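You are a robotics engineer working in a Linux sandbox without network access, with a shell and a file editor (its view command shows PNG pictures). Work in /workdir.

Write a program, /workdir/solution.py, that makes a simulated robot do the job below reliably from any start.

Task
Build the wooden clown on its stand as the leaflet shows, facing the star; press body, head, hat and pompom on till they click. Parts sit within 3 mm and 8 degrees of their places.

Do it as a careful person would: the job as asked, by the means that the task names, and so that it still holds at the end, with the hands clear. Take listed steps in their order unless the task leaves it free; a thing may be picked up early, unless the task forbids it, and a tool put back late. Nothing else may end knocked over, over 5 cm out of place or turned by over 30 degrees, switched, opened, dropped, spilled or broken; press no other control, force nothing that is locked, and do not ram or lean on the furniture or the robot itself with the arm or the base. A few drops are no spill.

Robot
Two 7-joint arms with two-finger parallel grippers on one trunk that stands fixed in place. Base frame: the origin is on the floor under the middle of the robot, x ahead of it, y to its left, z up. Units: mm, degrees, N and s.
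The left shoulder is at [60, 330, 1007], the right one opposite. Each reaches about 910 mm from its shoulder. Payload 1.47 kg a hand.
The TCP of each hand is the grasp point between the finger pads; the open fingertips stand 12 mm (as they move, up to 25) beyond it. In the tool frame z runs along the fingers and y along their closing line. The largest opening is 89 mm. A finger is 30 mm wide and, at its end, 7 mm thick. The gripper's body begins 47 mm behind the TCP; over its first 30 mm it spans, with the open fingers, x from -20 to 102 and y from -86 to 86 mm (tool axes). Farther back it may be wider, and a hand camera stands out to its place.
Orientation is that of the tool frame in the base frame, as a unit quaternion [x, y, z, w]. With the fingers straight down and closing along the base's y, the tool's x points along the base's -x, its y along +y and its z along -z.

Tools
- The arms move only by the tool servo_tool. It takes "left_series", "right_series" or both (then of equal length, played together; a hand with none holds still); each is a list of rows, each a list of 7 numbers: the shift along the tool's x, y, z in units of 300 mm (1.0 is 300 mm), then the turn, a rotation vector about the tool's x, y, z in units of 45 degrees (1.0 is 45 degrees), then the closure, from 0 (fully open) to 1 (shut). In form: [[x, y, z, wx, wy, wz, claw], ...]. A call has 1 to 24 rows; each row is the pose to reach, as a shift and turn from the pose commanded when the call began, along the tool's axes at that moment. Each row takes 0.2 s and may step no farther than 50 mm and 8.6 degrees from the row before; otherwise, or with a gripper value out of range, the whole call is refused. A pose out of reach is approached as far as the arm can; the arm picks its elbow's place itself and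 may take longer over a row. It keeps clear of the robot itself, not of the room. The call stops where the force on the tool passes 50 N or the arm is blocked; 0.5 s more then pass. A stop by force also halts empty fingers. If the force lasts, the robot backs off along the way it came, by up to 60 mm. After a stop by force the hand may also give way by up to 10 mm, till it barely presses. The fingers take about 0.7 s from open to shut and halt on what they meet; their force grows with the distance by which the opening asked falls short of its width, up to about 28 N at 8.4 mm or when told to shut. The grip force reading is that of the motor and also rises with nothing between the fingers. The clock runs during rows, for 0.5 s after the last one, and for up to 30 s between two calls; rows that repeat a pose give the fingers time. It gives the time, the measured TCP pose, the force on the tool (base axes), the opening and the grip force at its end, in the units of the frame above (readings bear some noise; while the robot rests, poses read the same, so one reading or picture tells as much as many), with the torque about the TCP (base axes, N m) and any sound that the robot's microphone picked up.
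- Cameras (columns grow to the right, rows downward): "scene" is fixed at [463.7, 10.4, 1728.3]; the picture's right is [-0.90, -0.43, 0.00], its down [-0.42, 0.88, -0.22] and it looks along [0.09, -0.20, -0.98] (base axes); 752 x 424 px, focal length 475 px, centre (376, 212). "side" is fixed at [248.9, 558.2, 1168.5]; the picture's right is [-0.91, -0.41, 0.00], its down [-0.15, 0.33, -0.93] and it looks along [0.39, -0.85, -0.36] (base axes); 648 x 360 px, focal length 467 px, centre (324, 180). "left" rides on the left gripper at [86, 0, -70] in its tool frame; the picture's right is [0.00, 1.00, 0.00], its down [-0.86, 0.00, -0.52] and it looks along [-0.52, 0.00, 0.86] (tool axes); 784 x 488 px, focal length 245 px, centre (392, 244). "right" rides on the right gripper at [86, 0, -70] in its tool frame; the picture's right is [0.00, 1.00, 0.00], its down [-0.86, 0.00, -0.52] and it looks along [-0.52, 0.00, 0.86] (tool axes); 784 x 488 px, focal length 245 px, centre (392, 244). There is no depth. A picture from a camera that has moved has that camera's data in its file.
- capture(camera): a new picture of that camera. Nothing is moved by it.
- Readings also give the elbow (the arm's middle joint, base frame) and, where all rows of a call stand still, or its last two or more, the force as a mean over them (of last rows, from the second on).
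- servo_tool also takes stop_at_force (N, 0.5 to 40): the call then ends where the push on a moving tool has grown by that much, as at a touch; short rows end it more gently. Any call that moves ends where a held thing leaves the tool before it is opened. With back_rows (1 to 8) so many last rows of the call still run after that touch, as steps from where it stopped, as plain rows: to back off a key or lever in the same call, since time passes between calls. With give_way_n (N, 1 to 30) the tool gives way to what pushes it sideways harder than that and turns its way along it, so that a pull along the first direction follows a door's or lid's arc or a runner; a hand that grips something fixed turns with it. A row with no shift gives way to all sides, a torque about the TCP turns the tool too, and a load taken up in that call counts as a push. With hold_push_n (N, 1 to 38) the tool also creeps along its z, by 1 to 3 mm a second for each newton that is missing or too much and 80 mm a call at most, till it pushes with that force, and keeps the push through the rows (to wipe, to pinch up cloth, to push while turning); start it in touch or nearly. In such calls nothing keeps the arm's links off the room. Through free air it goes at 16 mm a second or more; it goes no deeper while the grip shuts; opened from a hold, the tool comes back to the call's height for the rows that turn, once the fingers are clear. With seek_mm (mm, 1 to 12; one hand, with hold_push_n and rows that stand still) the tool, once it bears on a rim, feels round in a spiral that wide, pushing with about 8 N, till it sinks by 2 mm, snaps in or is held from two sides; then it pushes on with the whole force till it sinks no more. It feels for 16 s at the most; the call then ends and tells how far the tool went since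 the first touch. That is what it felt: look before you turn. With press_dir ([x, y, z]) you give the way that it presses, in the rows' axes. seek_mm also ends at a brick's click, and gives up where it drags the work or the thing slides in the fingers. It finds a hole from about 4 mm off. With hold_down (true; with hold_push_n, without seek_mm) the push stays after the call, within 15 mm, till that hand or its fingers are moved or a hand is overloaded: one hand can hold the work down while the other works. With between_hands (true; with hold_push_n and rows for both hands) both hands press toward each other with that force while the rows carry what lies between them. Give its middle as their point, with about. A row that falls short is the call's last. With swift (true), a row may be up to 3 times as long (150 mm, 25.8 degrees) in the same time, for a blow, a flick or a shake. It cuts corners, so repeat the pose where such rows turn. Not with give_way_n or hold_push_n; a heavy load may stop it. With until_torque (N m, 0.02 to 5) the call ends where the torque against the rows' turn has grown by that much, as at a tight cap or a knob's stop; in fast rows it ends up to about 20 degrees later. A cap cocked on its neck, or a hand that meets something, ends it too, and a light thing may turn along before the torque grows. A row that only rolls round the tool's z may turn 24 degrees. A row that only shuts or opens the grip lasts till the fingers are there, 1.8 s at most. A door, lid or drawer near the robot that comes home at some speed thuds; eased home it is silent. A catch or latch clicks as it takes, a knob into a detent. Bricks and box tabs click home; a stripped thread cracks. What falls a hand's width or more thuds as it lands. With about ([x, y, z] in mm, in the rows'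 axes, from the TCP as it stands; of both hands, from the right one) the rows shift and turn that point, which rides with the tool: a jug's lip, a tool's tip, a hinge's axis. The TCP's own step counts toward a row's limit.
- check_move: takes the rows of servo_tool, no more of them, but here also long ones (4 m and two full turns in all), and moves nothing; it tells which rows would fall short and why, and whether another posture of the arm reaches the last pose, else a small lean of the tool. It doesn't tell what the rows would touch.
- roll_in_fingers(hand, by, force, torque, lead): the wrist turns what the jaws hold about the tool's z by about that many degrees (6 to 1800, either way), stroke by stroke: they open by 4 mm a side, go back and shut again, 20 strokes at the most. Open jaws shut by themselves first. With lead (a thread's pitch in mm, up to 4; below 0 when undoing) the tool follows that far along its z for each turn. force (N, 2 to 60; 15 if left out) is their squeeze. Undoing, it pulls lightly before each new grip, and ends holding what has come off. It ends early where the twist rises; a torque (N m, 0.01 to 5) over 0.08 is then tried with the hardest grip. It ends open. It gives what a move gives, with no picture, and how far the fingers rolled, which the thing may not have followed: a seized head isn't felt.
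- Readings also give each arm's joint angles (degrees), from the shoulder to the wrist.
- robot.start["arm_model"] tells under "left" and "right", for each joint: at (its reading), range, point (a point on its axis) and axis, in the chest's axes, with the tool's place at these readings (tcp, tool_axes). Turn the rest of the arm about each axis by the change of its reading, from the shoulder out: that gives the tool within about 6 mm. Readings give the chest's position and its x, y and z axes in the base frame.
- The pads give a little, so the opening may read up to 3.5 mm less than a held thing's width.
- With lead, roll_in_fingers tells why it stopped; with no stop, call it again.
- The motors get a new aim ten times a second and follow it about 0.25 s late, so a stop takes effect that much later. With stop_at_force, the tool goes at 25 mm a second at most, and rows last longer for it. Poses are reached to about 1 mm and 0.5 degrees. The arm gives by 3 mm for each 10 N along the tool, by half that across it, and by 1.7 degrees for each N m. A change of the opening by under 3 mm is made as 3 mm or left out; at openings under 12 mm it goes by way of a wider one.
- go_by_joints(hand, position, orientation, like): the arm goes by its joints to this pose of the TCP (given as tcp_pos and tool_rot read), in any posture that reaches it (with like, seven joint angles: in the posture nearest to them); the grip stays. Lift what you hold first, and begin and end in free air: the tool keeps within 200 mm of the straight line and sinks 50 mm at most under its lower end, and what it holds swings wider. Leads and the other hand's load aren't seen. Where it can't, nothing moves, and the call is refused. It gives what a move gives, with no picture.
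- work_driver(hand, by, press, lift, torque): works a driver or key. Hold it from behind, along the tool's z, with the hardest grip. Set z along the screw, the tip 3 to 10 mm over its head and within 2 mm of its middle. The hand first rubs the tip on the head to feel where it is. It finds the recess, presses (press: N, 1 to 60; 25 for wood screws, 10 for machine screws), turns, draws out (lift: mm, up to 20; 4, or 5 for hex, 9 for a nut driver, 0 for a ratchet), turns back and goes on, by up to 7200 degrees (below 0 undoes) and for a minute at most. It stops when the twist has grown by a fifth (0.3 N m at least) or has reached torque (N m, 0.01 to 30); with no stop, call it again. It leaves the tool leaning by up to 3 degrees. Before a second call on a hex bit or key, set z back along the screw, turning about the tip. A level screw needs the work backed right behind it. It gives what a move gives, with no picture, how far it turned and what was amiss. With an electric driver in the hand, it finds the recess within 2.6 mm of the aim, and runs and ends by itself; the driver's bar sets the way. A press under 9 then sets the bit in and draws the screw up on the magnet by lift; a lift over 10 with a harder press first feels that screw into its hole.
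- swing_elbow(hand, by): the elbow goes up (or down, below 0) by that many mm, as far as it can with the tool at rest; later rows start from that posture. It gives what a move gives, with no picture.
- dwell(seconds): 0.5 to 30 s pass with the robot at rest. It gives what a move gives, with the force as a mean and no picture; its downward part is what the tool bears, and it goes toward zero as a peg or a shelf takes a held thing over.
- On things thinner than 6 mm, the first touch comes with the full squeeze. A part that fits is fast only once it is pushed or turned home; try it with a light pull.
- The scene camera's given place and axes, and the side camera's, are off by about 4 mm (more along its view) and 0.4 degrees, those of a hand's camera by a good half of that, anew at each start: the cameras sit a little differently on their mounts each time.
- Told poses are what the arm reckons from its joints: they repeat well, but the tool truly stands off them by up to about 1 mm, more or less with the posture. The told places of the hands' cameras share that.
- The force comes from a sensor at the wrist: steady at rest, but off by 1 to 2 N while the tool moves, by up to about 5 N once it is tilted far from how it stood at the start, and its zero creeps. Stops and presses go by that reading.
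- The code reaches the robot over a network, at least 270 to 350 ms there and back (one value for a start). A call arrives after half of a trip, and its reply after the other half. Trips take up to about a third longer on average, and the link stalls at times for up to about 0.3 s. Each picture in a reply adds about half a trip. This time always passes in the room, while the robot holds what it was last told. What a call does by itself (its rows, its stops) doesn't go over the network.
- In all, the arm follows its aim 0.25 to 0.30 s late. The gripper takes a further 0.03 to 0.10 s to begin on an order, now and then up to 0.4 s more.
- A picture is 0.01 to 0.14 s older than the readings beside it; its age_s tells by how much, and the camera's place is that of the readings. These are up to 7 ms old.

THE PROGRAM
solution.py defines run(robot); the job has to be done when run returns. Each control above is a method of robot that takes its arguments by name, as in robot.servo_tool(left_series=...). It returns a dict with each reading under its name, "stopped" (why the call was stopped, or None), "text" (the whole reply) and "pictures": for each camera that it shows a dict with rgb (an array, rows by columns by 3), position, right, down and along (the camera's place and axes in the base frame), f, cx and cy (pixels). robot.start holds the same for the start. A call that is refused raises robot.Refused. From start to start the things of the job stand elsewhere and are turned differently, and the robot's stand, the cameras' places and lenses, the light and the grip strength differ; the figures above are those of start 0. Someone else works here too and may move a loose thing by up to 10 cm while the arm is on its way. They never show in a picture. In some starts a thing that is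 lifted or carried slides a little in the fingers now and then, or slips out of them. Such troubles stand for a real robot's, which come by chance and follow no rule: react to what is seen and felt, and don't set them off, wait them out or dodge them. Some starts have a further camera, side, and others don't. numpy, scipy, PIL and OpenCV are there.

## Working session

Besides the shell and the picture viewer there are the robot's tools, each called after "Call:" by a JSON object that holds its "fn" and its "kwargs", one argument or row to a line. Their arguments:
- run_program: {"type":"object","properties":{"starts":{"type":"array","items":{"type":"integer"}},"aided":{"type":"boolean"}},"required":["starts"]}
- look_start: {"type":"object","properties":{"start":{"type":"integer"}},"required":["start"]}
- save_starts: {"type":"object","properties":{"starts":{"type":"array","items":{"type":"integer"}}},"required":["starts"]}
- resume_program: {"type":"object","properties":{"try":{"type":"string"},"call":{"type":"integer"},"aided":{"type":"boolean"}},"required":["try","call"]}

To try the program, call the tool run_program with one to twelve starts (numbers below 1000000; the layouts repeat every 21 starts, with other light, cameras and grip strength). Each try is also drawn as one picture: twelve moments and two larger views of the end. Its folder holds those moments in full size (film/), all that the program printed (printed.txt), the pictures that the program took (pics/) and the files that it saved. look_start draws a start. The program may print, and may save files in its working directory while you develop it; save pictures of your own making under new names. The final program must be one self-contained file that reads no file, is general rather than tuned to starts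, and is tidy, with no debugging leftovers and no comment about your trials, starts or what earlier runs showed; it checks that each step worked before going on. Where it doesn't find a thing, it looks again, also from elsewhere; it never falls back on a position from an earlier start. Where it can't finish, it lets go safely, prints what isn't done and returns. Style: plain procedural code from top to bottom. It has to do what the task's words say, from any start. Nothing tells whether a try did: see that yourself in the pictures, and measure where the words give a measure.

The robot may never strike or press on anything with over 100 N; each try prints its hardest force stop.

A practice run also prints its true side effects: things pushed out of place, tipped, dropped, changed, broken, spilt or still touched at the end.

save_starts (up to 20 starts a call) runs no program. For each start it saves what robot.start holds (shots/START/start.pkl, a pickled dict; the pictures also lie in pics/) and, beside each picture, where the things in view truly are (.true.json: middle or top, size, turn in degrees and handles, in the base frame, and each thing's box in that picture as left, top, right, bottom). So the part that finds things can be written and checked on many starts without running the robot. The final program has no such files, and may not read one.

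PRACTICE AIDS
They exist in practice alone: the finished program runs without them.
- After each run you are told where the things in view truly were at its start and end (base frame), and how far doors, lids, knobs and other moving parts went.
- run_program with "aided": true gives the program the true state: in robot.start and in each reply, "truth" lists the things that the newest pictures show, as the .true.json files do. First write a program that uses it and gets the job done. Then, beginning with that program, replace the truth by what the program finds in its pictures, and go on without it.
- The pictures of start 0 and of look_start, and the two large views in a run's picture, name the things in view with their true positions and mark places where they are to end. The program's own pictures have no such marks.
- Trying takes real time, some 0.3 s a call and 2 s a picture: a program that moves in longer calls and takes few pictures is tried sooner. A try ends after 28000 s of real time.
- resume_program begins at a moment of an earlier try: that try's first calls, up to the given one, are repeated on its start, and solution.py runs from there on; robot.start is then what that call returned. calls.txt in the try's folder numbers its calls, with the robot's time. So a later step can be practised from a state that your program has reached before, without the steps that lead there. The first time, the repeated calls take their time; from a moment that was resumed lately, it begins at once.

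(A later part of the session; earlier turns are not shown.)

```bash
cd /workdir && cat src/g_hands.py | sed -n 1,330p
```

```text
# ---------------------------------------------------------------- keeping track of things

STAND_LEEWAY = (np.eye(3), (2, 2, 0.3), (0.05, 0.05, 2))
CARRIER_LEEWAY = (np.eye(3), (1.5, 1.5, 1), (0.7, 0.7, 2))
PLACED_LEEWAY = (np.eye(3), (1, 1, 1.5), (2, 2, 8))
TOP_LEEWAY = (np.eye(3), (2, 2, 1), (4, 4, 3))
TOP = ('head', 'hair', 'hat', 'pompom')                         # these lean together on the neck
MARKED = (*SPINS, 'pompom')                                     # only small marks show how these lie
PLAIN = ('stand', 'shoe', 'body', 'head', 'arm', 'balloon')     # these show a sharp outline from all sides


def the(kind):
    return next(thing for thing in THINGS if thing['kind'] == kind)


def placed_things():
    return [thing for thing in THINGS if 'seat' in thing]


def is_missing(thing):
    """Whether the last fit showed that a thing is not where it was thought to be."""
    least = 0.55 if thing['kind'] == 'stand' else 0.42 if thing['kind'] in PLAIN else 0.3
    return thing['shown'] >= 25 and thing['support'] < least


def misfit(kind, pose, place):
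    """How far a part is off a place: sideways, upward, tilted, and turned about the upright."""
    off = invert(place) @ pose
    if kind in TWO_SIDED and off[2, 2] < 0:
        off = off @ flip(kind)
    return length(off[:2, 3]), off[2, 3], angle_between(off[:3, 2], UP), 0.0 if kind in ROUND else heading(off[:3, 0])


def aligned(kind, place, pose):
    """A place, turned as a round part already is."""
    if kind not in ROUND:
        return place
    place = place @ flip(kind) if kind in TWO_SIDED and pose[2, 2] < 0 else place
    return place @ frame(rotation=turn('Z', to_vector(place[:3, :3].T @ pose[:3, :3])[2]))


def place_of(kind, seat):
    """Where a seat is now: on what carries it, and turned as the stand has it."""
    carrier = the(STEPS[kind]['carrier'])
    if carrier['kind'] in SLABS:
        return carrier['pose'] @ seat
    return frame((carrier['pose'] @ invert(carrier['seat']) @ seat)[:3, 3], (the('stand')['pose'] @ seat)[:3, :3])


def views_of(spot, slopes, things=()):
    """Close pictures of a spot from several sides, each at its own angle from straight down."""
    pictures = []
    for hand in sorted(HANDS, key=lambda hand: length(spot - ARMS[hand]['pivots'][0])):
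        if ARMS[hand]['load'] is None and len(pictures) < len(slopes):
            park(OTHER[hand])
            for i, slope in list(enumerate(slopes))[len(pictures):]:
                azimuth = heading(spot - ARMS[hand]['pivots'][0]) + (-45, 45, 0)[i % 3]
                try:
                    pictures.append(watch(hand, spot, aim(azimuth, slope)[:, 2], things, pictures))
                except NoWay:
                    break
    return pictures


def clown_so_far():
    """The stand with all that is on it as one thing, and the things besides."""
    stand = the('stand')
    on_it = [thing for thing in known_things() if 'seat' in thing]
    return joined('clown', [stand] + on_it, MODELS['stand']['middle']), known_things(stand, *on_it)


def is_there(thing, pictures):
    """Fits a thing to new pictures, if it is about where it was; tells whether it is.

    As the stand is often hidden, it is judged with all that is on it.
    """
    axes, shifts, turns = leeway_at_rest(thing)
    leeway = (axes, np.minimum(shifts, (4, 4, 0.4)), np.minimum(turns, (1.5, 1.5, 6)))
    finds = [(dict(thing), known_things(thing))] + ([clown_so_far()] if thing['kind'] == 'stand' else [])
    for find, around in finds:
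        fit(pictures, [find], [leeway], around, anchor=pictures[0]['hand'])
    log('still there?', thing['kind'], 'support %.2f of %d moved' % (find['support'], find['shown']), centre_of(finds[0][0]) - centre_of(thing), to_vector(finds[0][0]['pose'][:3, :3] @ thing['pose'][:3, :3].T), truth_error(finds[0][0]))  # DEV
    if is_missing(find) or length(centre_of(find) - centre_of(thing)) > 8:
        return False
    former, thing['pose'] = thing['pose'], finds[0][0]['pose']
    if thing['kind'] == 'stand':
        move_stand(former)
    return True


def check_presence(thing, picture):
    if not is_there(thing, [picture]):
        thing.update(lost='seat' not in thing, looked=False)
        raise Setback('the %s is not where it was' % thing['kind'])


def move_stand(former, but=()):
    """Carries the placed parts along with the stand."""
    for thing in placed_things():
        if all(thing is not other for other in but):
            thing['pose'] = the('stand')['pose'] @ invert(former) @ thing['pose']


def follow_leaflet(part):
    """Notes that a leaflet has been pushed back, if a loose part is seen to reach beyond its face."""
    points, (ys, ends) = points_of([part]), ROOM['leaflet']
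    beyond = points[:, 0] - np.interp(points[:, 1], ys, ends) - 0.3 * (points[:, 2] - ROOM['top'])
    ROOM['leaflet'] = ys, ends + max(0, beyond.max()) * (np.abs(ys - centre_of(part)[1]) < 100)
    if beyond.max() > 0: log('leaflet back by %.1f' % beyond.max())  # DEV


def inspect(part):
    """Looks closely at how a loose part lies."""
    kind = part['kind']
    slopes = (62, 62, 62) if kind == 'shoe' else (55, 55, 10)[:2 + (kind in MARKED)]
    pictures = views_of(centre_of(part), slopes, [part])
    part['looked'] = True
    if pictures:
        around = known_things(part)
        rival = look_for(pictures, kind, around, centre_of(part), 25, anywhere=True)
        best = refine(pictures, dict(part), around)
        if rival and rival['score'] > best['score'] + 0.05 * (kind not in LYING):
            best = rival
        if kind in LYING:
            best = best_spin(pictures, best, around, MODELS[kind]['rests'])
        if kind == 'pompom':
            best['pose'] = set_on_table(kind, np.eye(3), centre_of(best), anywhere=True)
            turn_to_tufts(pictures, refine(pictures, best, around), around, 0.5 if part.get('fallen') else 1.0)
            refine(pictures, best, around)
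        best = settle(pictures, best, around)
        part.update(pose=best['pose'], score=best['score'], lost=best['score'] < SURE[kind] - 0.3)
        if best['score'] > SURE[kind]:
            follow_leaflet(part)
        log('inspected', kind, 'score %.2f' % best['score'], truth_error(part))  # DEV


def is_another(find, known):
    """Whether a find is one of some known things, or lay beyond the parts from the beginning."""
    beyond = centre_of(find)[1] > OWN_SIDE
    return overlap(find, known) > 0.4 or beyond and likeness(ROOM['survey'], find['kind'], find['pose'][None])[0] > 0.1


def search(thing, pictures, near, reach):
    """Looks for a lost thing in some pictures, and closer at doubtful finds; tells whether it is found."""
    kind, around = thing['kind'], known_things(thing)
    for _ in range(3):
        finds = []
        for anywhere in (False, True):
            finds += filter(None, [look_for(pictures, kind, around, near, reach, anywhere, 10)])
            if finds and finds[0]['score'] > SURE[kind] and not thing.get('fallen'):
                break
        find = max(finds, key=lambda find: find['score'] + 0.05 * (find['pose'][2, 2] > 0.999), default=None)
        if find is None or find['score'] < SURE[kind] - 0.55:
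            break
        around.append(dict(find))
        doubtful, find['fallen'] = find['score'] < SURE[kind], thing.get('fallen')
        if doubtful or find['fallen']:
            THINGS.append(find)
            try:
                inspect(find)
            finally:
                THINGS.pop()
        if find['score'] > SURE[kind] - (0.2 if doubtful else 0.3) and not is_another(find, known_things(thing)):
            log('found again', kind, centre_of(find), 'score %.2f' % find['score'], truth_error(find))  # DEV
            thing.update(pose=find['pose'], score=find['score'], lost=False, looked=find.get('looked', False))
            if 'seat' in thing and misfit(kind, thing['pose'], place_of(kind, thing['seat']))[0] > 4:
                del thing['seat']
            return True
    return False


def search_stand(stand, pictures, near, reach):
    """Looks for the stand with all that is on it, or else for its plate alone; tells whether it is found."""
    former, around = stand['pose'], clown_so_far()[1]
    for kind in ('clown', 'stand'):
        find = look_for(pictures, kind, around, near, reach, seeds=8)
        if find and find['score'] > SURE[kind] - 0.3:
            stand.update(pose=find['pose'], lost=False)
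            log('found again stand as', kind, centre_of(find), 'score %.2f' % find['score'], truth_error(stand))  # DEV
            move_stand(former)
            return True
    return False


def search_beyond(part):
    """Looks for a stray part among the other toys, and maps these without it; tells whether it is found."""
    pictures = [picture for shift in (180, 380) for picture in sweep(10, ['left'], (0, shift, 20))]
    map_beyond(pictures)
    found = search(part, pictures, np.array([ROOM['front'] + 170, (OWN_SIDE + FAR_SIDE) / 2, 0]), 220)
    map_beyond(pictures)
    return found


def lid_over(thing):
    """Points that cover wherever a lost thing may be by now, but leave the hands a way out; and their middle."""
    if thing['pose'] is None:
        return np.zeros((0, 3)), np.zeros(3)
    tall = points_of([thing] + placed_things() * (thing['kind'] == 'stand'))[:, 2].max()
    middle = np.r_[centre_of(thing)[:2], ROOM['top'] + 45 if thing.get('fallen') else tall]
    lid = middle + np.mgrid[-130:131:13, -130:131:13, 0:1].reshape(3, -1).T
    for arm in ARMS.values():
        lid = lid[distance_to(hand_pieces(arm['opening']), apply(invert(arm['pose']), lid)) > 30]
    return lid[length(lid - middle) < 135], middle


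def find_again(thing):
    """Looks for a lost thing from above: near where it was, then among all the parts, and at last beyond them."""
    clutter, stand, (lid, middle) = ROOM['clutter'], the('stand'), lid_over(thing)
    for reach in (190, np.inf)[thing['pose'] is None:]:
        ROOM['clutter'] = np.r_[clutter, lid]
        try:
            if np.isinf(reach):
                empty_hands()
            pictures = sweep(25) if np.isinf(reach) else views_of(middle + 30 * UP, (25, 25, 10))
        finally:
            ROOM['clutter'] = clutter
        if pictures and not stand.get('lost') and not is_there(stand, pictures):
            stand['lost'] = not search_stand(stand, pictures, centre_of(stand), 190)
        if (search_stand if thing is stand else search)(thing, pictures, middle, reach):
            gaps = distance_to(MODELS[thing['kind']]['core'], apply(invert(thing['pose']), clutter))
            ROOM['clutter'] = clutter[gaps > 12]
            return
    if thing.get('searches') and thing.get('fallen') and search_beyond(thing):
        return
    thing.update(lost='seat' not in thing, searches=thing.get('searches', 0) + 1)
    raise Setback('the %s is nowhere to be seen' % thing['kind'])


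def hold_leeway(hand, slide=1.0, twist=1.0):
    """How far a held part may be off, in units of a snug hold.  It slides down the pads, along the first axis."""
    across = ARMS[hand]['pose'][:3, 1]
    down = unit(across * across[2] - UP + 0.01 * ARMS[hand]['pose'][:3, 2])
    return (np.stack([down, across, np.cross(down, across)], 1), (1.1 * slide, 0.5, 0.7 + 0.4 * twist),
            (0.5 + 0.7 * twist, 1.2 * twist, 0.5 + 0.7 * twist))


def slid_pose(hand, pictures):
    """Of the poses to which a held part may have slid, the one that best agrees with the pictures."""
    arm, count = ARMS[hand], 400
    grips, pads = arm['grip'][None], frame((fingertip(arm['opening']) - 6) * UP)
    for scale in (1, 0.6, 0.3, 0.15):
        steps = RNG.normal(0, scale, (count, 6)) * (4, 0.3, 4, 4, 18, 4)
        grips = pads @ frame(steps[:, :3], from_vector(steps[:, 3:])) @ invert(pads) @ np.resize(grips, (count, 4, 4))
        grips = grips[np.argsort(-likeness(pictures, arm['load']['kind'], arm['pose'] @ grips))[:10]]
    return arm['pose'] @ grips[0]


def measure_hold(hand, pictures, steady=False):
    """Finds how a part sits in a hand, and tells whether it has slid much.

    Only a clear slide counts in a single picture, or if the hold is steady: just seen from all sides.
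    """
    arm = ARMS[hand]
    part, around = arm['load'], known_things(arm['load'])
    kind, settled = part['kind'], arm['pose'] @ arm['settled']
    best = snug = dict(part, pose=settled, steady=steady)
    refine(pictures, snug, around, (4, 3, 2, 2), hand, hold_leeway(hand))
    margin = (0.03 if kind in PLAIN else 0.08) * (1 + (len(pictures) == 1)) + 0.08 * steady
    rivals = [(shifted(settled, 4 * hold_leeway(hand)[0][:, 0]), 1), (part['pose'], 6)]
    if kind == 'pompom':
        turned = dict(snug)
        if turn_to_tufts(pictures, turned, around, 0.8):
            best, rivals = refine(pictures, turned, around, (4, 3, 2, 2), hand, hold_leeway(hand, 2, 6)), []
    elif snug['support'] < 0.7:
        rivals.append((slid_pose(hand, pictures), 6))
    for pose, twist in rivals:
        rival = dict(part, pose=pose, steady=steady)
        refine(pictures, rival, around, (8, 6, 4, 3, 2), hand, hold_leeway(hand, 3, twist))
        log('  rival score %.2f support %.2f against %.2f %.2f' % (rival['score'], rival['support'], best['score'], best['support']), truth_error(rival))  # DEV
        if rival['support'] > max(best['support'] + margin, 0.5) and rival['score'] > best['score']:
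            best = rival
    tilt, spin = misfit(kind, best['pose'], part['pose'])[2:]
    slid = length(centre_of(best) - centre_of(part)) > 4 or max(tilt, abs(spin)) > 11
    change = invert(arm['pose']) @ best['pose'] @ invert(arm['grip'])  # DEV
    log('hold', kind, len(pictures), 'support %.2f of %d score %.2f' % (best['support'], best['shown'], best['score']), 'shift', (centre_of(best) - centre_of(part)) @ arm['pose'][:3, :3], 'turn', to_vector(change[:3, :3]), truth_error(best), 'LOOSE' * (best is not snug), 'SLID' * int(slid), 'marked %.2f' % best.get('marked', 0) if kind in SPINS else '')  # DEV
    if is_missing(best):
        carry_loads(take_readings(LINK['robot'].dwell(seconds=1.5)))
        if abs(arm['opening'] - arm['width']) > 4 or len(pictures) > (1 if best['support'] < 0.2 else 2):
            put_away(hand)
            raise Setback('the %s is not seen in the %s hand' % (kind, hand))
    elif best is not snug or len(pictures) > 1:
        arm['grip'], part['pose'] = invert(arm['pose']) @ best['pose'], best['pose']
        if best is not snug or len(pictures) > 2 or slid:
            arm['settled'] = arm['grip']
        return slid
    return False


def check_hold(hand, pictures, steady=False):
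    if measure_hold(hand, pictures, steady):
        raise Setback('the %s has slid in the fingers' % ARMS[hand]['load']['kind'])


def measure_seat(part, seat, pictures, hand, steady=False):
    """Fits a part with the stand and with what carries it; gives its seat in the base frame, as a hand reckons.

    Stand and carrier are given little leeway if they are steady: just seen from all sides.
    """
    stand, carrier = the('stand'), the(STEPS[part['kind']]['carrier'])
    things = [part, stand] + [carrier] * (carrier is not stand)
    leeways = [hold_leeway(hand) if holder_of(part) else PLACED_LEEWAY]
    for axes, *sizes in (STAND_LEEWAY, CARRIER_LEEWAY):
        leeways.append((axes, *np.multiply(sizes, 0.15 if steady else 1)))
    formers = [thing['pose'] for thing in things]
    fit(pictures, things, leeways[:len(things)], known_things(*things), (6, 4, 3, 2, 2), hand)
    log('  fitted', ' '.join('%s %.2f/%d %s' % (t['kind'], t['support'], t['shown'], truth_error(t)) for t in things), 'spread', part.get('spread', np.zeros(6)).round(1))  # DEV
    if is_missing(carrier):
        if stand['support'] < 0.6:
            for thing, pose in zip(things, formers):
                thing['pose'] = pose
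            stand['lost'] = True
            raise Setback('the stand is not where it was')
        things.pop()['pose'] = formers[2]
    move_stand(formers[1], things)
    if holder_of(part):
        ARMS[hand]['grip'] = invert(ARMS[hand]['pose']) @ part['pose']
    return place_of(part['kind'], seat)


def joined(name, things, middle):
    """Some things as one, the way the leaflet has them, with the stand's frame as its own."""
    pieces, probes = [], []
    for thing in things:
        model, seat = MODELS[thing['kind']], thing.get('seat', frame())
        pieces += [solid(piece['colours'], apply(seat, piece['corners']), piece['weight'], piece['rough'])
                   for piece in model['pieces']]
        probes.append((apply(seat, model['probes']), model['normals'] @ seat[:3, :3].T, model['colours'],
                       model['weights'] * np.sqrt(len(model['points']))))
    points, normals, colours, weights = map(np.concatenate, zip(*probes))
    bare = distance_to(pieces, points + 1.5 * normals) > 0
```

```bash
cd /workdir && cat src/h_job.py; cat x7.py; ls runs
```

```text
# ---------------------------------------------------------------- the job

ACTIONS = {'pick': pick, 'pass': pass_over, 'set down': set_down, 'mount': mount, 'shove': shove}


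def free_seats(kind):
    taken = [thing['seat'][0, 3] for thing in placed_things() if thing['kind'] == kind]
    return [seat for seat in seats_of(kind) if seat[0, 3] not in taken]


def unfinished(kind):
    """The parts of a kind that are still to be worked on, the most pressing first."""
    parts = [thing for thing in THINGS if thing['kind'] == kind
             and ('seat' not in thing or thing['fault'] and thing.get('corrections', 0) + thing.get('searches', 0) < 5)]
    return sorted(parts, key=lambda part: (not holder_of(part), 'seat' not in part, part.get('setbacks', 0) // 3,
                                           not part.get('fallen'), not part.get('lost')))


def is_gone(part):
    """Whether the last look at a placed part showed its peg to be plainly bare."""
    return part['fault'] == 'is off its peg' and part['support'] < 0.25


def needs_a_look(part):
    doubtful = part['kind'] in MARKED or part.get('fallen') or part['score'] < SURE[part['kind']]
    return doubtful and not part.get('looked') and not holder_of(part)


def carry_out(part, moves):
    for move in moves:
        DEV['tag'] = part['kind'] + ' ' + move['action']; log('==', DEV['tag'], move['hand'], 'tilt %.0f' % angle_between((move.get('place', np.eye(4)) @ move.get('grip', move.get('tool')))[:3, 2], -UP), 'width', move.get('width'))  # DEV
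        ACTIONS[move['action']](part, move)
    for arm in ARMS.values():
        arm['barred'] = []


def set_aside(part):
    """Takes a part of a later step out of the way, if it lies where the growing clown would hem it in."""
    empty_hands()
    stand = the('stand')
    if stand.get('lost') or part.get('lost') or length((centre_of(part) - centre_of(stand))[:2]) > 150:
        return
    moves = plan_aside(part)
    if moves and needs_a_look(part):
        inspect(part)
        return set_aside(part)
    carry_out(part, moves)


def move_balloon(part):
    """Plants the balloon in another hole of its rack, if that lets a hand get at a part; tells whether it does."""
    balloon, step = the('balloon'), STEPS['balloon']
    former, costs = balloon['pose'], {}
    if (balloon is part or balloon.get('lost') or 'seat' in balloon or balloon.get('moves', 0) > 2 or former[2, 2] < 0.9
            or length(centre_of(balloon) - centre_of(part)) > 220 or the('rack').get('lost')):
        return False
    for along in RACK_HOLES:
        balloon['pose'] = the('rack')['pose'] @ frame((along, 0, 2.4))
        if length(balloon['pose'][:3, 3] - former[:3, 3]) > 30:
            costs[along] = pick_cost(part) + pick_cost(balloon)
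    balloon['pose'] = former
    if not np.isfinite(min(costs.values())):
        return False
    log('move balloon', costs)  # DEV
    STEPS['balloon'] = dict(seats=((min(costs, key=costs.get), 0, 2.4, 0),), entry=13.6, carrier='rack')
    try:
        work(['balloon'])
    finally:
        STEPS['balloon'] = step
        balloon.pop('seat', None)
        balloon.update(moves=balloon.get('moves', 0) + 1, corrections=0, misses=0, tries=0)
        part['misses'] = 0
    return True


def check_clown():
    """Looks the clown over for parts that have been turned or knocked off since they were placed."""
    DEV['tag'] = 'check'  # DEV
    middle = 97 if 'seat' in the('body') else 40
    for kinds, height, slopes in ((('pompom',), 180, (65, 65)),
                                  (('shoe', 'arm', 'head', 'balloon'), middle, (70, 70, 45))):
        parts = [part for part in placed_things() if part['kind'] in kinds]
        pictures = views_of(the('stand')['pose'][:3, 3] + height * UP, slopes, parts) if parts else []
        for part in parts if pictures else []:
            part['corrections'] = 1
            judge_seat(part, pictures)


def advance(part):
    """Does the next thing that a part needs."""
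    for thing in THINGS:
        if thing.get('lost') and (thing['pose'] is not None or thing is part or thing['kind'] == 'stand'):
            return find_again(thing)
    if ROOM.pop('jostled', False):
        return check_clown()
    if 'seat' in part:
        return put_right(part)
    empty_hands(but=part)
    if needs_a_look(part):
        return inspect(part)
    hand = holder_of(part)
    failures = part.get('setbacks', 0) - ARMS[hand]['since'] if hand else 0
    seats = [place_of(part['kind'], seat) for seat in free_seats(part['kind'])]
    moves = plan_moves(part, seats, failures > 2) if (failures < 6 if hand else part.get('misses', 0) < 4) else []
    if not moves and hand:
        return put_away(hand)
    if not moves and not part.get('looked'):
        return inspect(part)
    if not moves:
        moves = plan_shove(part, obstacles_besides(part))
        if not (moves and moves[0]['frees'] and part.get('shoves', 0) < 2) and move_balloon(part):
            return
    if not moves:
        raise Setback('no hand gets at the %s' % part['kind'])
    carry_out(part, moves)


def attempt(action, *arguments):
    """Does something and tells whether it worked.  What went wrong is printed."""
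    try:
        action(*arguments)
    except (Setback, LINK['robot'].Refused, LookupError, ValueError) as setback:
        log('SETBACK', setback)  # DEV
        DEV['setbacks'] = DEV.get('setbacks', 0) + 1  # DEV
        if not isinstance(setback, Setback): import traceback; log('EXCEPTION', traceback.format_exc())  # DEV
        print(setback)
        return False
    return True


def insist(action, *arguments):
    """Attempts something till it works, three times at most; tells whether it did."""
    return any(attempt(action, *arguments) for _ in range(3))


def work(kinds):
    """Works on the earliest part of some steps that needs it; tells whether they all come to sit as they should."""
    while True:
        due = [part for kind in kinds for part in unfinished(kind)]
        if not due:
            return not any(map(is_gone, placed_things()))
        if DEV.get('setbacks', 0) > 26 or LINK['time'] > 6000: return False  # DEV
        due[0]['tries'] = due[0].get('tries', 0) + 1
        if due[0]['tries'] > 40 or any(thing.get('lost') and thing.get('searches', 0) > 2 for thing in THINGS):
            return False
        if not attempt(advance, due[0]):
            due[0]['setbacks'] = due[0].get('setbacks', 0) + 1


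def review(kinds):
    """Checks the clown and mends it, till nothing more has to be mended; tells whether the work can go on."""
    for _ in range(3):
        insist(check_clown)
        corrections = sum(part.get('corrections', 0) for part in THINGS)
        if not work(kinds):
            return False
        if corrections == sum(part.get('corrections', 0) for part in THINGS):
            break
    return True


def build():
    """Follows the leaflet step by step, with a review before the body covers the shoes and another at the end."""
    kinds = list(STEPS)
    for done, kind in enumerate(kinds, 1):
        for part in [thing for thing in THINGS if thing['kind'] in kinds[done:-1]]:
            attempt(set_aside, part)
        if not work(kinds[:done]) or kind in ('bead', 'balloon') and not review(kinds[:done]):
            return


def run(robot):
    LINK['robot'] = robot
    build_models()
    build_colour_table()
    load_arms(robot.start)
    if insist(survey, robot.start):
        attempt(build)
    for hand in HANDS:
        insist(put_away, hand)
        insist(park, hand)
    left = [thing for thing in THINGS if thing['kind'] in STEPS and ('seat' not in thing or thing['fault'])]
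    for part in left:
        print('not done: the %s %s' % (part['kind'], part['fault'] if 'seat' in part else 'is not mounted'))
    print('the clown is built' if THINGS and not left else 'the clown is not finished')
def run(robot):
    LINK['robot'] = robot
    build_models()
    build_colour_table()
    load_arms(robot.start)
    insist(survey, robot.start)
    n = int(abs(robot.start['right_joint angles'][0] * 10 + robot.start['left_joint angles'][3] * 10))
    x = centre_of(the('stand'))
    stands = np.array([(669, -18), (683, -47), (697, -9)])
    i = length(stands - x[:2]).argmin()
    kind, spot = [('frill', (620, 320, 775)), ('shoe', (700, 368, 785)), ('bead', (690, 300, 775))][i] if length(stands[i] - x[:2]) < 4 else (('arm', 'pompom', 'hat')[n % 3], (615, 340, 775))
    part = max([t for t in known_things() if t['kind'] == kind], key=lambda t: centre_of(t)[1])
    def stage():
        for thing in THINGS:
            if thing.get('lost'):
                find_again(thing)
        if not holder_of(part):
            grips, widths, slight, picks = first_holds(part, obstacles_besides(part))
            steep = (picks['left'][1] @ grips)[:, 2, 2] < -0.7
            carry_out(part, [move_of('pick', 'left', grips, widths, picks['left'], (picks['left'][0] + 50 * ~steep).argmin())])
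        arm = ARMS['left']
        for k in range(200):
            axes = aim(RNG.uniform(-30, 30), RNG.uniform(0, 25), RNG.uniform(-30, 30))
            tool = frame(np.array(spot) - axes @ apply(invert(arm['pose']), centre_of(part)[None])[0], axes)
            joints, reached = inverse('left', shifted(tool, 110 * UP))
            if reached[0]: break
        go_to('left', shifted(tool, 110 * UP), joints[0])
        feel_to('left', tool, 3, 8)
        arm['load'] = None
        set_opening('left', arm['width'] + 8)
        glide('left', [shifted(arm['pose'], 110 * UP)], 15)
        print('staged', kind, spot)
    insist(stage)
    part.update(pose=shifted(part['pose'], centre_of(the('stand')) + (-70, 0, 0) - centre_of(part)), lost=True, fallen=True, looked=False)
    log('== now recover')
    for i in range(14):
        if holder_of(part) or part.get('searches', 0) > 2:
            break
        def step():
            for thing in THINGS:
                if thing.get('lost'):
                    return find_again(thing)
            if needs_a_look(part):
                return inspect(part)
            grips, widths, slight, picks = first_holds(part, obstacles_besides(part))
            hand = min(HANDS, key=lambda hand: picks[hand][0].min())
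            log('== pick cost', picks[hand][0].min(), truth_error(part), centre_of(part))
            if np.isfinite(picks[hand][0].min()) and part.get('misses', 0) < 4:
                moves = [move_of('pick', hand, grips, widths, picks[hand], picks[hand][0].argmin())]
            else:
                moves = plan_shove(part, obstacles_besides(part))
            if not moves:
                raise Setback('no hand gets at it')
            carry_out(part, moves)
        if not attempt(step):
            part['setbacks'] = part.get('setbacks', 0) + 1
    print('held by', holder_of(part))
    pickle.dump(ROOM['clutter'], open('clutter.pkl', 'wb'))
    for hand in HANDS:
        insist(put_away, hand)
        insist(park, hand)
041_start169
041_start170
041_start171
041_start172
041_start173
041_start174
041_start175
041_start176
041_start177
041_start178
041_start179
041_start180
042_start181
042_start182
042_start183
042_start184
042_start185
042_start186
042_start187
042_start188
042_start189
042_start190
042_start191
042_start192
045_start193
045_start194
045_start195
045_start196
045_start197
045_start198
045_start199
045_start200
045_start201
045_start202
045_start203
045_start204
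046_start203
047_start203
048_start203
049_start194
050_start194
050_start203
051_start203
052_start203
053_start182
053_start184
053_start194
053_start203
054_start184
054_start190
054_start194
054_start203
```

```bash
cd /workdir && cat src/c_vision2.py; cat src/a_head.py
```

```text
# ---------------------------------------------------------------- finding things

SEARCH_ORDER = ('rack', 'stand', 'balloon', 'body', 'head', 'ruff', 'hair', 'hat', 'shoe', 'shoe', 'arm', 'arm',
                'bead', 'bead', 'frill', 'frill', 'pompom')
SURE = dict(rack=1.3, stand=1.1, balloon=1.4, body=1.35, head=1.3, ruff=1.35, hair=1.45, hat=1.1, shoe=1.45, arm=1.35,
            bead=1.1, frill=1.15, pompom=1.35, clown=1.1)       # scores from which a find is beyond doubt
OWN_SIDE, FAR_SIDE = 280, 520            # how far to the left the parts are laid out, and how far a stray one is sought
LYING = ('body', 'head', 'arm')
SLABS = ('stand', 'clown', 'rack')       # the clown is the stand with all that is on it
MAIN_COLOURS = dict(rack=[WOOD], stand=[DARK], balloon=[GREEN], body=[BLUE], head=[WHITE], ruff=[WHITE], hair=[RED],
                    hat=[BLUE, YELLOW, WOOD], shoe=[RED], arm=[YELLOW], bead=[BLUE, YELLOW, WOOD], frill=[WHITE],
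                    pompom=[WHITE, DARK], clown=[DARK])


def leaflet_give(kind):
    """How far past the leaflets' foot a part is sought, as it may have pushed them back; not if it is as white."""
    return 0 if kind in SLABS or WHITE in MAIN_COLOURS[kind] else 14


def likeness(pictures, kind, poses):
    """How well a part at each of these poses agrees with the colours in and round its image."""
    model = MODELS[kind]
    points = apply(poses, model['probes']).astype(np.float32)
    normals = (model['normals'] @ np.swapaxes(poses[:, :3, :3], 1, 2)).astype(np.float32)
    main = MODELS['colours'][:, MAIN_COLOURS[kind]].sum(1)
    inner, inner_count, outer, outer_count = 0, 0.05, 0, 0.05
    for picture in pictures:
        facing = (unit(picture['pose'][:3, 3] - points) * normals).sum(-1)
        index, seen = index_at(picture, points)
        weight = seen * np.maximum(facing, 0) * model['weights']
        agreement = MODELS['colours'][index, model['colours']]
        if len(MAIN_COLOURS[kind]) > 1:
            agreement = 0.4 * agreement + 0.6 * main[index]
        inner = inner + (weight * (agreement - 0.7 * MODELS['colours'][index, TABLE])).sum(1)
        inner_count = inner_count + weight.sum(1)
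        index, seen = index_at(picture, points + (3 + 4 * (kind in SLABS)) * normals)
        weight = seen * (np.abs(facing) < 0.3) * model['weights']
        outer = outer + (weight * (main[index] - 0.5 * MODELS['colours'][index, TABLE])).sum(1)
        outer_count = outer_count + weight.sum(1)
    middles = apply(poses, model['middle'][None])[:, 0]
    on_table = (middles[:, 0] > ROOM['front'] - 10) & (edge_gap(middles) > 3 - leaflet_give(kind))
    return np.where(on_table, inner / inner_count - 0.5 * outer / outer_count, -1)


def ground(points):
    """The height at which things rest below some points: on the table, the stand's plate or the rack."""
    height = np.full(points.shape[:-1], ROOM['top'])
    for thing in known_things():
        if thing['kind'] in SLABS:
            size = MODELS[thing['kind']]['pieces'][0]['corners'].max(0)
            local = (points - thing['pose'][:3, 3]) @ thing['pose'][:3, :2]
            height[(np.abs(local) < size[:2] - 1.5).all(-1)] = ROOM['top'] + size[2]
    return height


def set_on_table(kind, rotations, middles, lifts=0.0, anywhere=False):
    """Poses with these rotations, the part's middle over these spots and its lowest point on the table or ground."""
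    model = MODELS[kind]
    poses = frame(middles - rotations @ model['middle'], rotations)
    hull = apply(poses, model['hull'])
    poses[..., 2, 3] += lifts + ((ground(hull) if anywhere else ROOM['top']) - hull[..., 2]).max(-1)
    return poses


def view_past(picture, things, anywhere):
    """A picture without some known things; in a search anywhere, the bare plate and rack count as table."""
    bodies, index = list(picture['hands']), picture['index']
    for thing in things:
        pieces = MODELS[thing['kind']]['pieces']
        if anywhere and thing['kind'] in SLABS:
            bare = MODELS['colours'][index, pieces[0]['colours'][0]] > 0.4
            bare &= ~uncovered(picture, [(pieces[:1], thing['pose'])])
            index, pieces = np.where(bare, colour_index(np.full(3, 128)), index), pieces[1:]
        bodies.append((pieces, thing['pose']))
    return dict(picture, index=index, clear=uncovered(picture, bodies))


def over_table(picture, points):
    """Whether a picture shows some points against the table, not against the floor, the wall or the leaflets."""
    eye = picture['pose'][:3, 3]
    behind = eye + (points - eye) * ((eye[2] - ROOM['top']) / np.maximum(eye[2] - points[..., 2:], 1))
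    return (behind[..., 0] > ROOM['front'] + 12) & (edge_gap(behind) > 4.2)


def likely_spots(pictures, kind, height, near, reach, anywhere):
    """Places over the table where the pictures agree on a part's main colours, or on the trim of a ring on edge."""
    front, left = ROOM['front'] + (8 if anywhere else 20), FAR_SIDE if near[1] > OWN_SIDE else OWN_SIDE
    spots = np.mgrid[front:880:4, ROOM['wall']:left:4, height:height + 1].reshape(3, -1).T
    spots = spots[(length(spots[:, :2] - near[:2]) < reach) & (edge_gap(spots) > 6 - leaflet_give(kind) * anywhere)]
    spots[:, 2] += (ground(spots) - ROOM['top']) * anywhere
    sought = [TRIM] if anywhere and kind in PLEATED else MAIN_COLOURS[kind]
    votes, views = np.zeros(len(spots)), 0.7
    for picture in pictures:
        index, seen = index_at(picture, spots)
        colours = MODELS['colours'][index]
        if anywhere:
            seen &= over_table(picture, spots) | (colours[:, [WHITE, DARK, WOOD]].sum(1) < 0.5)
        votes, views = votes + seen * colours[:, sought].sum(1), views + seen
    votes, found = votes / views, []
    while len(votes) and votes.max() > 0.2 and len(found) < 40:
        around = length(spots - spots[votes.argmax()])
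        close = around < MODELS[kind]['radius']
        found.append(np.average(spots[close], 0, votes[close] ** 3))
        votes[(length(spots - found[-1]) < 0.8 * MODELS[kind]['radius']) | (around < 6)] = 0
    return found


def scatter(kind, spot, rests, count):
    """Rotations and middles of a part resting anyhow near a spot."""
    return (turn('Z', RNG.uniform(0, 360, count)) @ rests[RNG.integers(len(rests), size=count)],
            spot + RNG.normal(0, 0.15 * MODELS[kind]['radius'], (count, 3)))


def anneal(pictures, kind, spot, rests, anywhere):
    """The pose near a spot that best agrees with the pictures: one of rest, unless the part may be leaning."""
    model, leaning = MODELS[kind], anywhere or kind in ('arm', 'balloon')
    count = 150 if len(rests) > 1 else 80
    rotations, middles = scatter(kind, spot, rests, count)
    lifts = np.full(count, 2.0 * (kind == 'balloon'))
    for scale in np.geomspace(1, 0.1, 12 if len(rests) > 1 else 8):
        poses = set_on_table(kind, rotations, middles, lifts, anywhere)
        scores = likeness(pictures, kind, poses)
        best = np.argsort(-scores)[np.arange(count) % max(2, int(count * 0.2 * scale))]
        fresh = np.arange(count) >= 2
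        free = (RNG.random(count) < 0.4) * fresh * leaning
        swings = RNG.normal(0, 20 * scale, (count, 3)) * np.c_[free, free, fresh]
        swings[:, 2] += 180 * fresh * (RNG.random(count) < 0.1)
        rotations = from_vector(swings * [1, 1, 0]) @ turn('Z', swings[:, 2]) @ rotations[best]
        middles = middles[best] + RNG.normal(0, (2 + 0.12 * model['radius']) * scale, (count, 3)) * fresh[:, None]
        lifts = np.maximum(0, lifts[best] + RNG.normal(0, 4 * scale, count) * free)
    return poses[scores.argmax()], scores.max()


def clearance(thing):
    """How high a thing's lowest point is over the ground."""
    hull = apply(thing['pose'], MODELS[thing['kind']]['hull'])
    return (hull[:, 2] - (ROOM['top'] if thing['kind'] in SLABS else ground(hull))).min()


def leeway_at_rest(thing):
    """A thing that stands flat on the ground is kept so; any other may lie anyhow."""
    standing = abs(thing['pose'][2, 2]) > 0.9999 and abs(clearance(thing)) < 1.5
    return (np.eye(3), (5, 5, 0.2), (0.05, 0.05, 15)) if standing else (np.eye(3), (5, 5, 2), (10, 10, 15))


def spin_to_marks(pictures, thing, around):
    """Turns a part about its axis if its marks agree far better with the pictures then; tells if so.

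    The thing gets 'marked', how clearly the marks were seen where they belong.
    """
    model, (colour, axis, step, least) = MODELS[thing['kind']], SPINS[thing['kind']]
    angles = (np.arange(0.0, 360, step) + 180) % 360 - 180
    poses = thing['pose'] @ axis @ frame(rotation=turn('Z', angles)) @ invert(axis)
    points, facings = apply(poses, model['marks']), model['facings'] @ np.swapaxes(poses[:, :3, :3], 1, 2)
    plain = [piece for piece in model['pieces'] if colour not in piece['colours']]
    votes = np.zeros(len(angles))
    for picture in pictures:
        eye = picture['pose'][:3, 3]
        index, seen = index_at(picture, points)
        weights = seen * np.maximum(0, (unit(eye - points) * facings).sum(-1))
        shown = np.nonzero(weights)
        if len(shown[0]):
            bodies = bodies_in(picture, around) + [(plain, thing['pose'])]
            depth, met = first_hits(eye, unit(points[shown] - eye), bodies)
            alike = np.array([piece is not None and colour in piece['colours'] for piece in met])
            weights[shown] *= (depth > length(points[shown] - eye) - 1.5) & ~alike
            closeness = min(1, 160 / length(centre_of(thing) - eye))
            votes += 5 * closeness * (weights * (MODELS['colours'][index, colour] - least)).mean(1)
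    best = (votes - np.abs(angles) / 1000).argmax()
    best = best * (votes[best] > votes[0] + 0.25)
    if best: log('  spin', thing['kind'], 'by %.0f votes %.2f against %.2f' % (angles[best], votes[best], votes[0]))  # DEV
    DEV['votes'] = votes  # DEV
    thing.update(pose=poses[best], marked=votes[best])
    return best > 0


def turn_to_tufts(pictures, thing, around, margin):
    """Turns the pompom about its middle if its tufts, bald cap and hole agree better with the pictures; tells if so."""
    axis, count = thing['pose'][:3, 2], 700
    middle = thing['pose'][:3, 3] + 7.5 * axis
    heights = np.linspace(-1, 1, count)
    ways = np.r_[[axis], turn('ZY', 137.5 * np.arange(count), np.degrees(np.arccos(heights)))[:, :, 2]]
    tufted = np.interp(ways @ ways.T, (-0.85, -0.72, -0.45, -0.1), (0, -1, -1, 1))
    votes = np.zeros(len(ways))
    for picture in pictures:
        eye, points = picture['pose'][:3, 3], middle + 8.2 * ways
        scale = picture['f'] / project(picture, middle)[1]
        facing = (unit(eye - points) * ways).sum(1)
        seen = index_at(picture, points)[1] & (facing > 0.15)
        seen &= first_hits(eye, unit(points - eye), bodies_in(picture, around))[0] > length(points - eye)
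        if (seen & (facing > 0.4)).sum() < 25:
            continue
        grey = np.log(picture['rgb'].mean(2) + 10)
        blurs = [cv2.GaussianBlur(grey, (0, 0), size * scale) for size in (0.5, 1.0, 2.6)]
        speckle = cv2.GaussianBlur(np.abs(grey - blurs[0]), (0, 0), 0.6 * scale)
        column, row = np.where(seen[:, None], project(picture, points)[0], 0).astype(int).T
        weights = seen * np.clip(facing - 0.35, 0, 0.4)
        speckle = np.log(speckle[row, column] + 1e-3)
        speckle = np.clip(speckle - np.percentile(speckle[weights > 0], 75) + 0.55, -0.5, 0.5)
        closeness = min(1, scale / 2) ** 2
        votes += closeness * tufted @ (weights * speckle) / 15
        column, row = np.where(seen[:, None], project(picture, middle + 7.2 * ways)[0], 0).astype(int).T
        pitted = seen * np.minimum(facing, 0.6) * np.clip(((blurs[2] - blurs[1])[row, column] - 0.12) * 8, -1.2, 2)
        votes += closeness * pitted[(ways @ ways.T).argmin(1)]
    best = votes.argmax() * (votes.max() > 2 * max(votes[0], 0) + margin)
    if best: log('  tufts by %.0f votes %.2f against %.2f' % (angle_between(axis, ways[best]), votes[best], votes[0]))  # DEV
    DEV['votes'] = votes, ways  # DEV
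    thing['pose'] = frame(middle, swing_between(axis, ways[best])) @ shifted(thing['pose'], -middle)
    return best > 0


def refine(pictures, thing, around, reaches=(6, 4, 3, 2, 2), anchor=None, leeway=None):
    """Fits a single thing to the pictures and scores it."""
    fit(pictures, [thing], [leeway or leeway_at_rest(thing)], around, reaches, anchor)
    if thing['kind'] in SPINS and not thing.get('steady') and spin_to_marks(pictures, thing, around):
        fit(pictures, [thing], [leeway or leeway_at_rest(thing)], around, reaches, anchor)
    thing['score'] = likeness(pictures, thing['kind'], thing['pose'][None])[0] + thing['support']
    return thing


def best_spin(pictures, thing, around, rests):
    """Tries turns about a thing's middle that mainly move its small features, and keeps the best fit."""
    kind, angles = thing['kind'], np.arange(0, 360, 8.0)
    for _ in range(2 if len(rests) > 1 else int(kind in (*SLABS, 'shoe'))):
        axes = thing['pose'][:3, :3]
        spins = [turn('Z', [180]) @ axes]
        if len(rests) > 1:
            spins += [axes @ turn(axis, angles) @ turn('Y', flip) for axis in 'XZ' for flip in (0, 180)]
            spins += [scatter(kind, 0, rests, 500)[0]]
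        spins = np.concatenate(spins)
        spins = spins[angle_between(spins[:, :, 1], axes[:, 1]) > 15]
        poses = frame(centre_of(thing) - spins @ MODELS[kind]['middle'], spins)
        rival = refine(pictures, dict(kind=kind, pose=poses[likeness(pictures, kind, poses).argmax()]), around)
        if rival['score'] < thing['score']:
            break
        thing = rival
    return thing


def settle(pictures, thing, around):
    """Lays a find flat on the ground if it nearly lies so.  A shoe's outline tells which way up it is."""
    kind, axes = thing['kind'], thing['pose'][:3, :3]
    if abs(axes[2, 2]) < 0.94 or kind in ('arm', 'balloon'):
        return thing
    flats = []
    for over in (0, 180)[:1 + (kind == 'shoe')]:
        turned = axes @ turn('Y', over)
        up = np.sign(turned[2, 2]) * UP
        turned = swing_between(turned[:, 2], up) @ turned
        flat = dict(kind=kind, pose=set_on_table(kind, turned, centre_of(thing), anywhere=True))
        flats.append(refine(pictures, flat, around))
    flat = max(flats, key=lambda flat: flat['support'] + 0.015 * flat['pose'][2, 2])
    log('  settle', kind, 'tilt %.0f support %.2f score %.2f ->' % (angle_between(axes[:, 2], UP), thing['support'], thing['score']), ['%.0f %.2f %.2f' % (f['pose'][2, 2], f['support'], f['score']) for f in flats])  # DEV
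    return flat if flat['support'] > thing['support'] - 0.07 and flat['score'] > thing['score'] - 0.25 else thing


def overlap(thing, around):
    """The share of a thing that lies inside other things."""
    points = points_of([thing], 4)
    gaps = [distance_to(MODELS[other['kind']]['core'], apply(invert(other['pose']), points)) for other in around]
    return (np.min(gaps, 0, initial=0) < -1).mean()


def look_for(pictures, kind, around, near=np.zeros(3), reach=np.inf, anywhere=False, seeds=5):
    """The best find of a part among things already known, or None.  A part that may be anywhere may lie anyhow."""
    model = MODELS[kind]
    views = [view_past(picture, around, anywhere) for picture in pictures]
    rests = model['rests'] if anywhere or kind in LYING else np.eye(3)[None]
    main = model['probes'][np.isin(model['colours'], MAIN_COLOURS[kind])]
    height = np.percentile(apply(set_on_table(kind, rests, np.zeros(3)), main)[..., 2], 60)
    spots, finds = [], []
    for spot in likely_spots(views, kind, height, near, reach, anywhere):
        close = sorted((view for view in views if within(view, project(view, spot)[0], 15)),
                       key=lambda view: project(view, spot)[1])[:7]
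        if close:
            poses = set_on_table(kind, *scatter(kind, spot, rests, 30), anywhere=anywhere)
            spots.append((likeness(close, kind, poses).max(), spot, close))
    spots.sort(key=lambda spot: -spot[0])
    candidates = [(*anneal(close, kind, spot, rests, anywhere), close) for _, spot, close in (spots * seeds)[:seeds]]
    candidates.sort(key=lambda candidate: -candidate[1])
    for rank, (pose, score, close) in enumerate(candidates):
        sure = any(find['score'] > SURE[kind] for find in finds)
        if score < 0.15 or sure and (rank > 3 or score < candidates[0][1] - 0.3):
            break
        thing = refine(close, dict(kind=kind, pose=pose), around)
        if thing['support'] > 0.3:
            thing = best_spin(close, thing, around, rests)
            thing = settle(close, thing, around) if anywhere else thing
        finds.append(dict(thing, score=thing['score'] - 3 * max(0, overlap(thing, around) - 0.1)))
    for thing in finds: log('  candidate', kind, centre_of(thing), 'tilt %.0f score %.2f support %.2f' % (angle_between(thing['pose'][:3, 2], UP), thing['score'], thing['support']))  # DEV
    return max(finds, key=lambda thing: thing['score'], default=None)
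"""Builds the wooden clown on its stand.

The hand cameras survey the table and calibrate themselves, and a model of every part is fitted
to the pictures.  Each part is then picked up, passed to the other hand or set down again where
the first grip does not suit its place, lined up over its peg while the free hand watches,
lowered by feel, pressed home if it clicks, and checked.

Units are mm, degrees and N.  A pose is a 4 x 4 matrix in the base frame.
"""
import cv2
import numpy as np
from scipy import ndimage
from scipy.sparse.csgraph import dijkstra
from scipy.spatial import ConvexHull, KDTree
from scipy.spatial.transform import Rotation

HANDS = ('right', 'left')
OTHER = {'right': 'left', 'left': 'right'}
FULL_OPENING = 88.9
UP = np.array([0.0, 0.0, 1.0])
RNG = np.random.default_rng(0)

# The leaflet: each part's seats on the stand (x, y, z, turn), how far its peg goes in, and what carries it.
STEPS = dict(
    shoe=dict(seats=((-15, 0, 14.5, 0), (15, 0, 14.5, 0)), entry=59.5, carrier='stand'),
    frill=dict(seats=((-15, 0, 26.8, 0), (15, 0, 26.8, 0)), entry=47.2, carrier='stand'),
    bead=dict(seats=((-15, 0, 35, 0), (15, 0, 35, 0)), entry=39, carrier='stand'),
    body=dict(seats=((0, 0, 59.6, 0),), entry=14.4, carrier='stand'),
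    arm=dict(seats=((-19, 0, 98.2, 180), (19, 0, 98.2, 0)), entry=10.4, carrier='body'),
    ruff=dict(seats=((0, 0, 113, 0),), entry=22.5, carrier='body'),
    head=dict(seats=((0, 0, 122.4, 0),), entry=13.2, carrier='body'),
    hair=dict(seats=((0, 0, 162.4, 0),), entry=20, carrier='head'),
    hat=dict(seats=((0, 0, 170.6, 0),), entry=11.8, carrier='head'),
    pompom=dict(seats=((0, 0, 196.6, 0),), entry=7, carrier='hat'),
    balloon=dict(seats=((42, 28, 2.4, 0),), entry=11.6, carrier='stand'))
CLICKING = dict(body=(52.8, 8), head=(39.9, 5.8), hat=(25.9, 5), pompom=(16, 0))   # top face and width of the peg on it
LOOSE = ('shoe', 'frill', 'bead', 'ruff', 'hair', 'balloon')
ROUND = ('frill', 'bead', 'ruff', 'hair', 'hat', 'pompom', 'balloon')
TWO_SIDED = ('frill', 'bead', 'ruff', 'hair')

LINK = {}      # the robot, and how many clicks it has heard
ARMS = {}      # for each hand: its kinematic chain, its readings, its camera and what it holds
ROOM = {}      # table, wall, leaflet and clutter, as surveyed
THINGS = []    # the stand, the rack and the parts, as last seen


# ---------------------------------------------------------------- poses

def frame(position=(0, 0, 0), rotation=np.eye(3)):
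    """A pose, or an array of poses, from positions and rotation matrices."""
    position, rotation = np.asarray(position, float), np.asarray(rotation, float)
    pose = np.zeros(np.broadcast_shapes(position.shape[:-1], rotation.shape[:-2]) + (4, 4))
    pose[..., :3, :3], pose[..., :3, 3], pose[..., 3, 3] = rotation, position, 1
    return pose


def turn(axes, *angles):
    """Rotation matrices for successive turns about the moving axes, as in turn('ZY', 90, 45)."""
    angles = np.stack(np.broadcast_arrays(*angles), -1)
    matrices = Rotation.from_euler(axes, angles.reshape(-1, len(axes)), degrees=True).as_matrix()
    return matrices.reshape(angles.shape[:-1] + (3, 3))


def from_vector(vector):
    return Rotation.from_rotvec(vector, degrees=True).as_matrix()


def to_vector(rotation):
    return Rotation.from_matrix(rotation).as_rotvec(degrees=True)


def invert(pose):
    back = np.swapaxes(pose[..., :3, :3], -1, -2)
    return frame(-(back @ pose[..., :3, 3:])[..., 0], back)


def apply(pose, points):
    """Points (n x 3) carried by a pose, or by each of several poses."""
    return points @ np.swapaxes(pose[..., :3, :3], -1, -2) + pose[..., None, :3, 3]


def shifted(pose, shift):
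    return frame(pose[..., :3, 3] + shift, pose[..., :3, :3])


def backed(tools, distance):
    return shifted(tools, -distance * tools[..., :3, 2])


def length(vectors):
    return np.sqrt((np.asarray(vectors) ** 2).sum(-1))


def unit(vectors):
    return vectors / (length(vectors)[..., None] + 1e-12)


def angle_between(a, b):
    return np.degrees(np.arccos(np.clip((unit(a) * unit(b)).sum(-1), -1, 1)))


def swing_between(a, b):
    """The least turn that takes one direction to another."""
    return from_vector(unit(np.cross(a, b)) * angle_between(a, b)[..., None])


def heading(vector):
    return np.degrees(np.arctan2(vector[..., 1], vector[..., 0]))


def aim(azimuth, tilt, roll=0.0):
    """Tool axes with the fingers tilted from straight down towards an azimuth; camera uppermost at no roll."""
    return turn('ZY', azimuth, -np.asarray(tilt)) @ np.diag([1.0, -1.0, -1.0]) @ turn('Z', roll)
```

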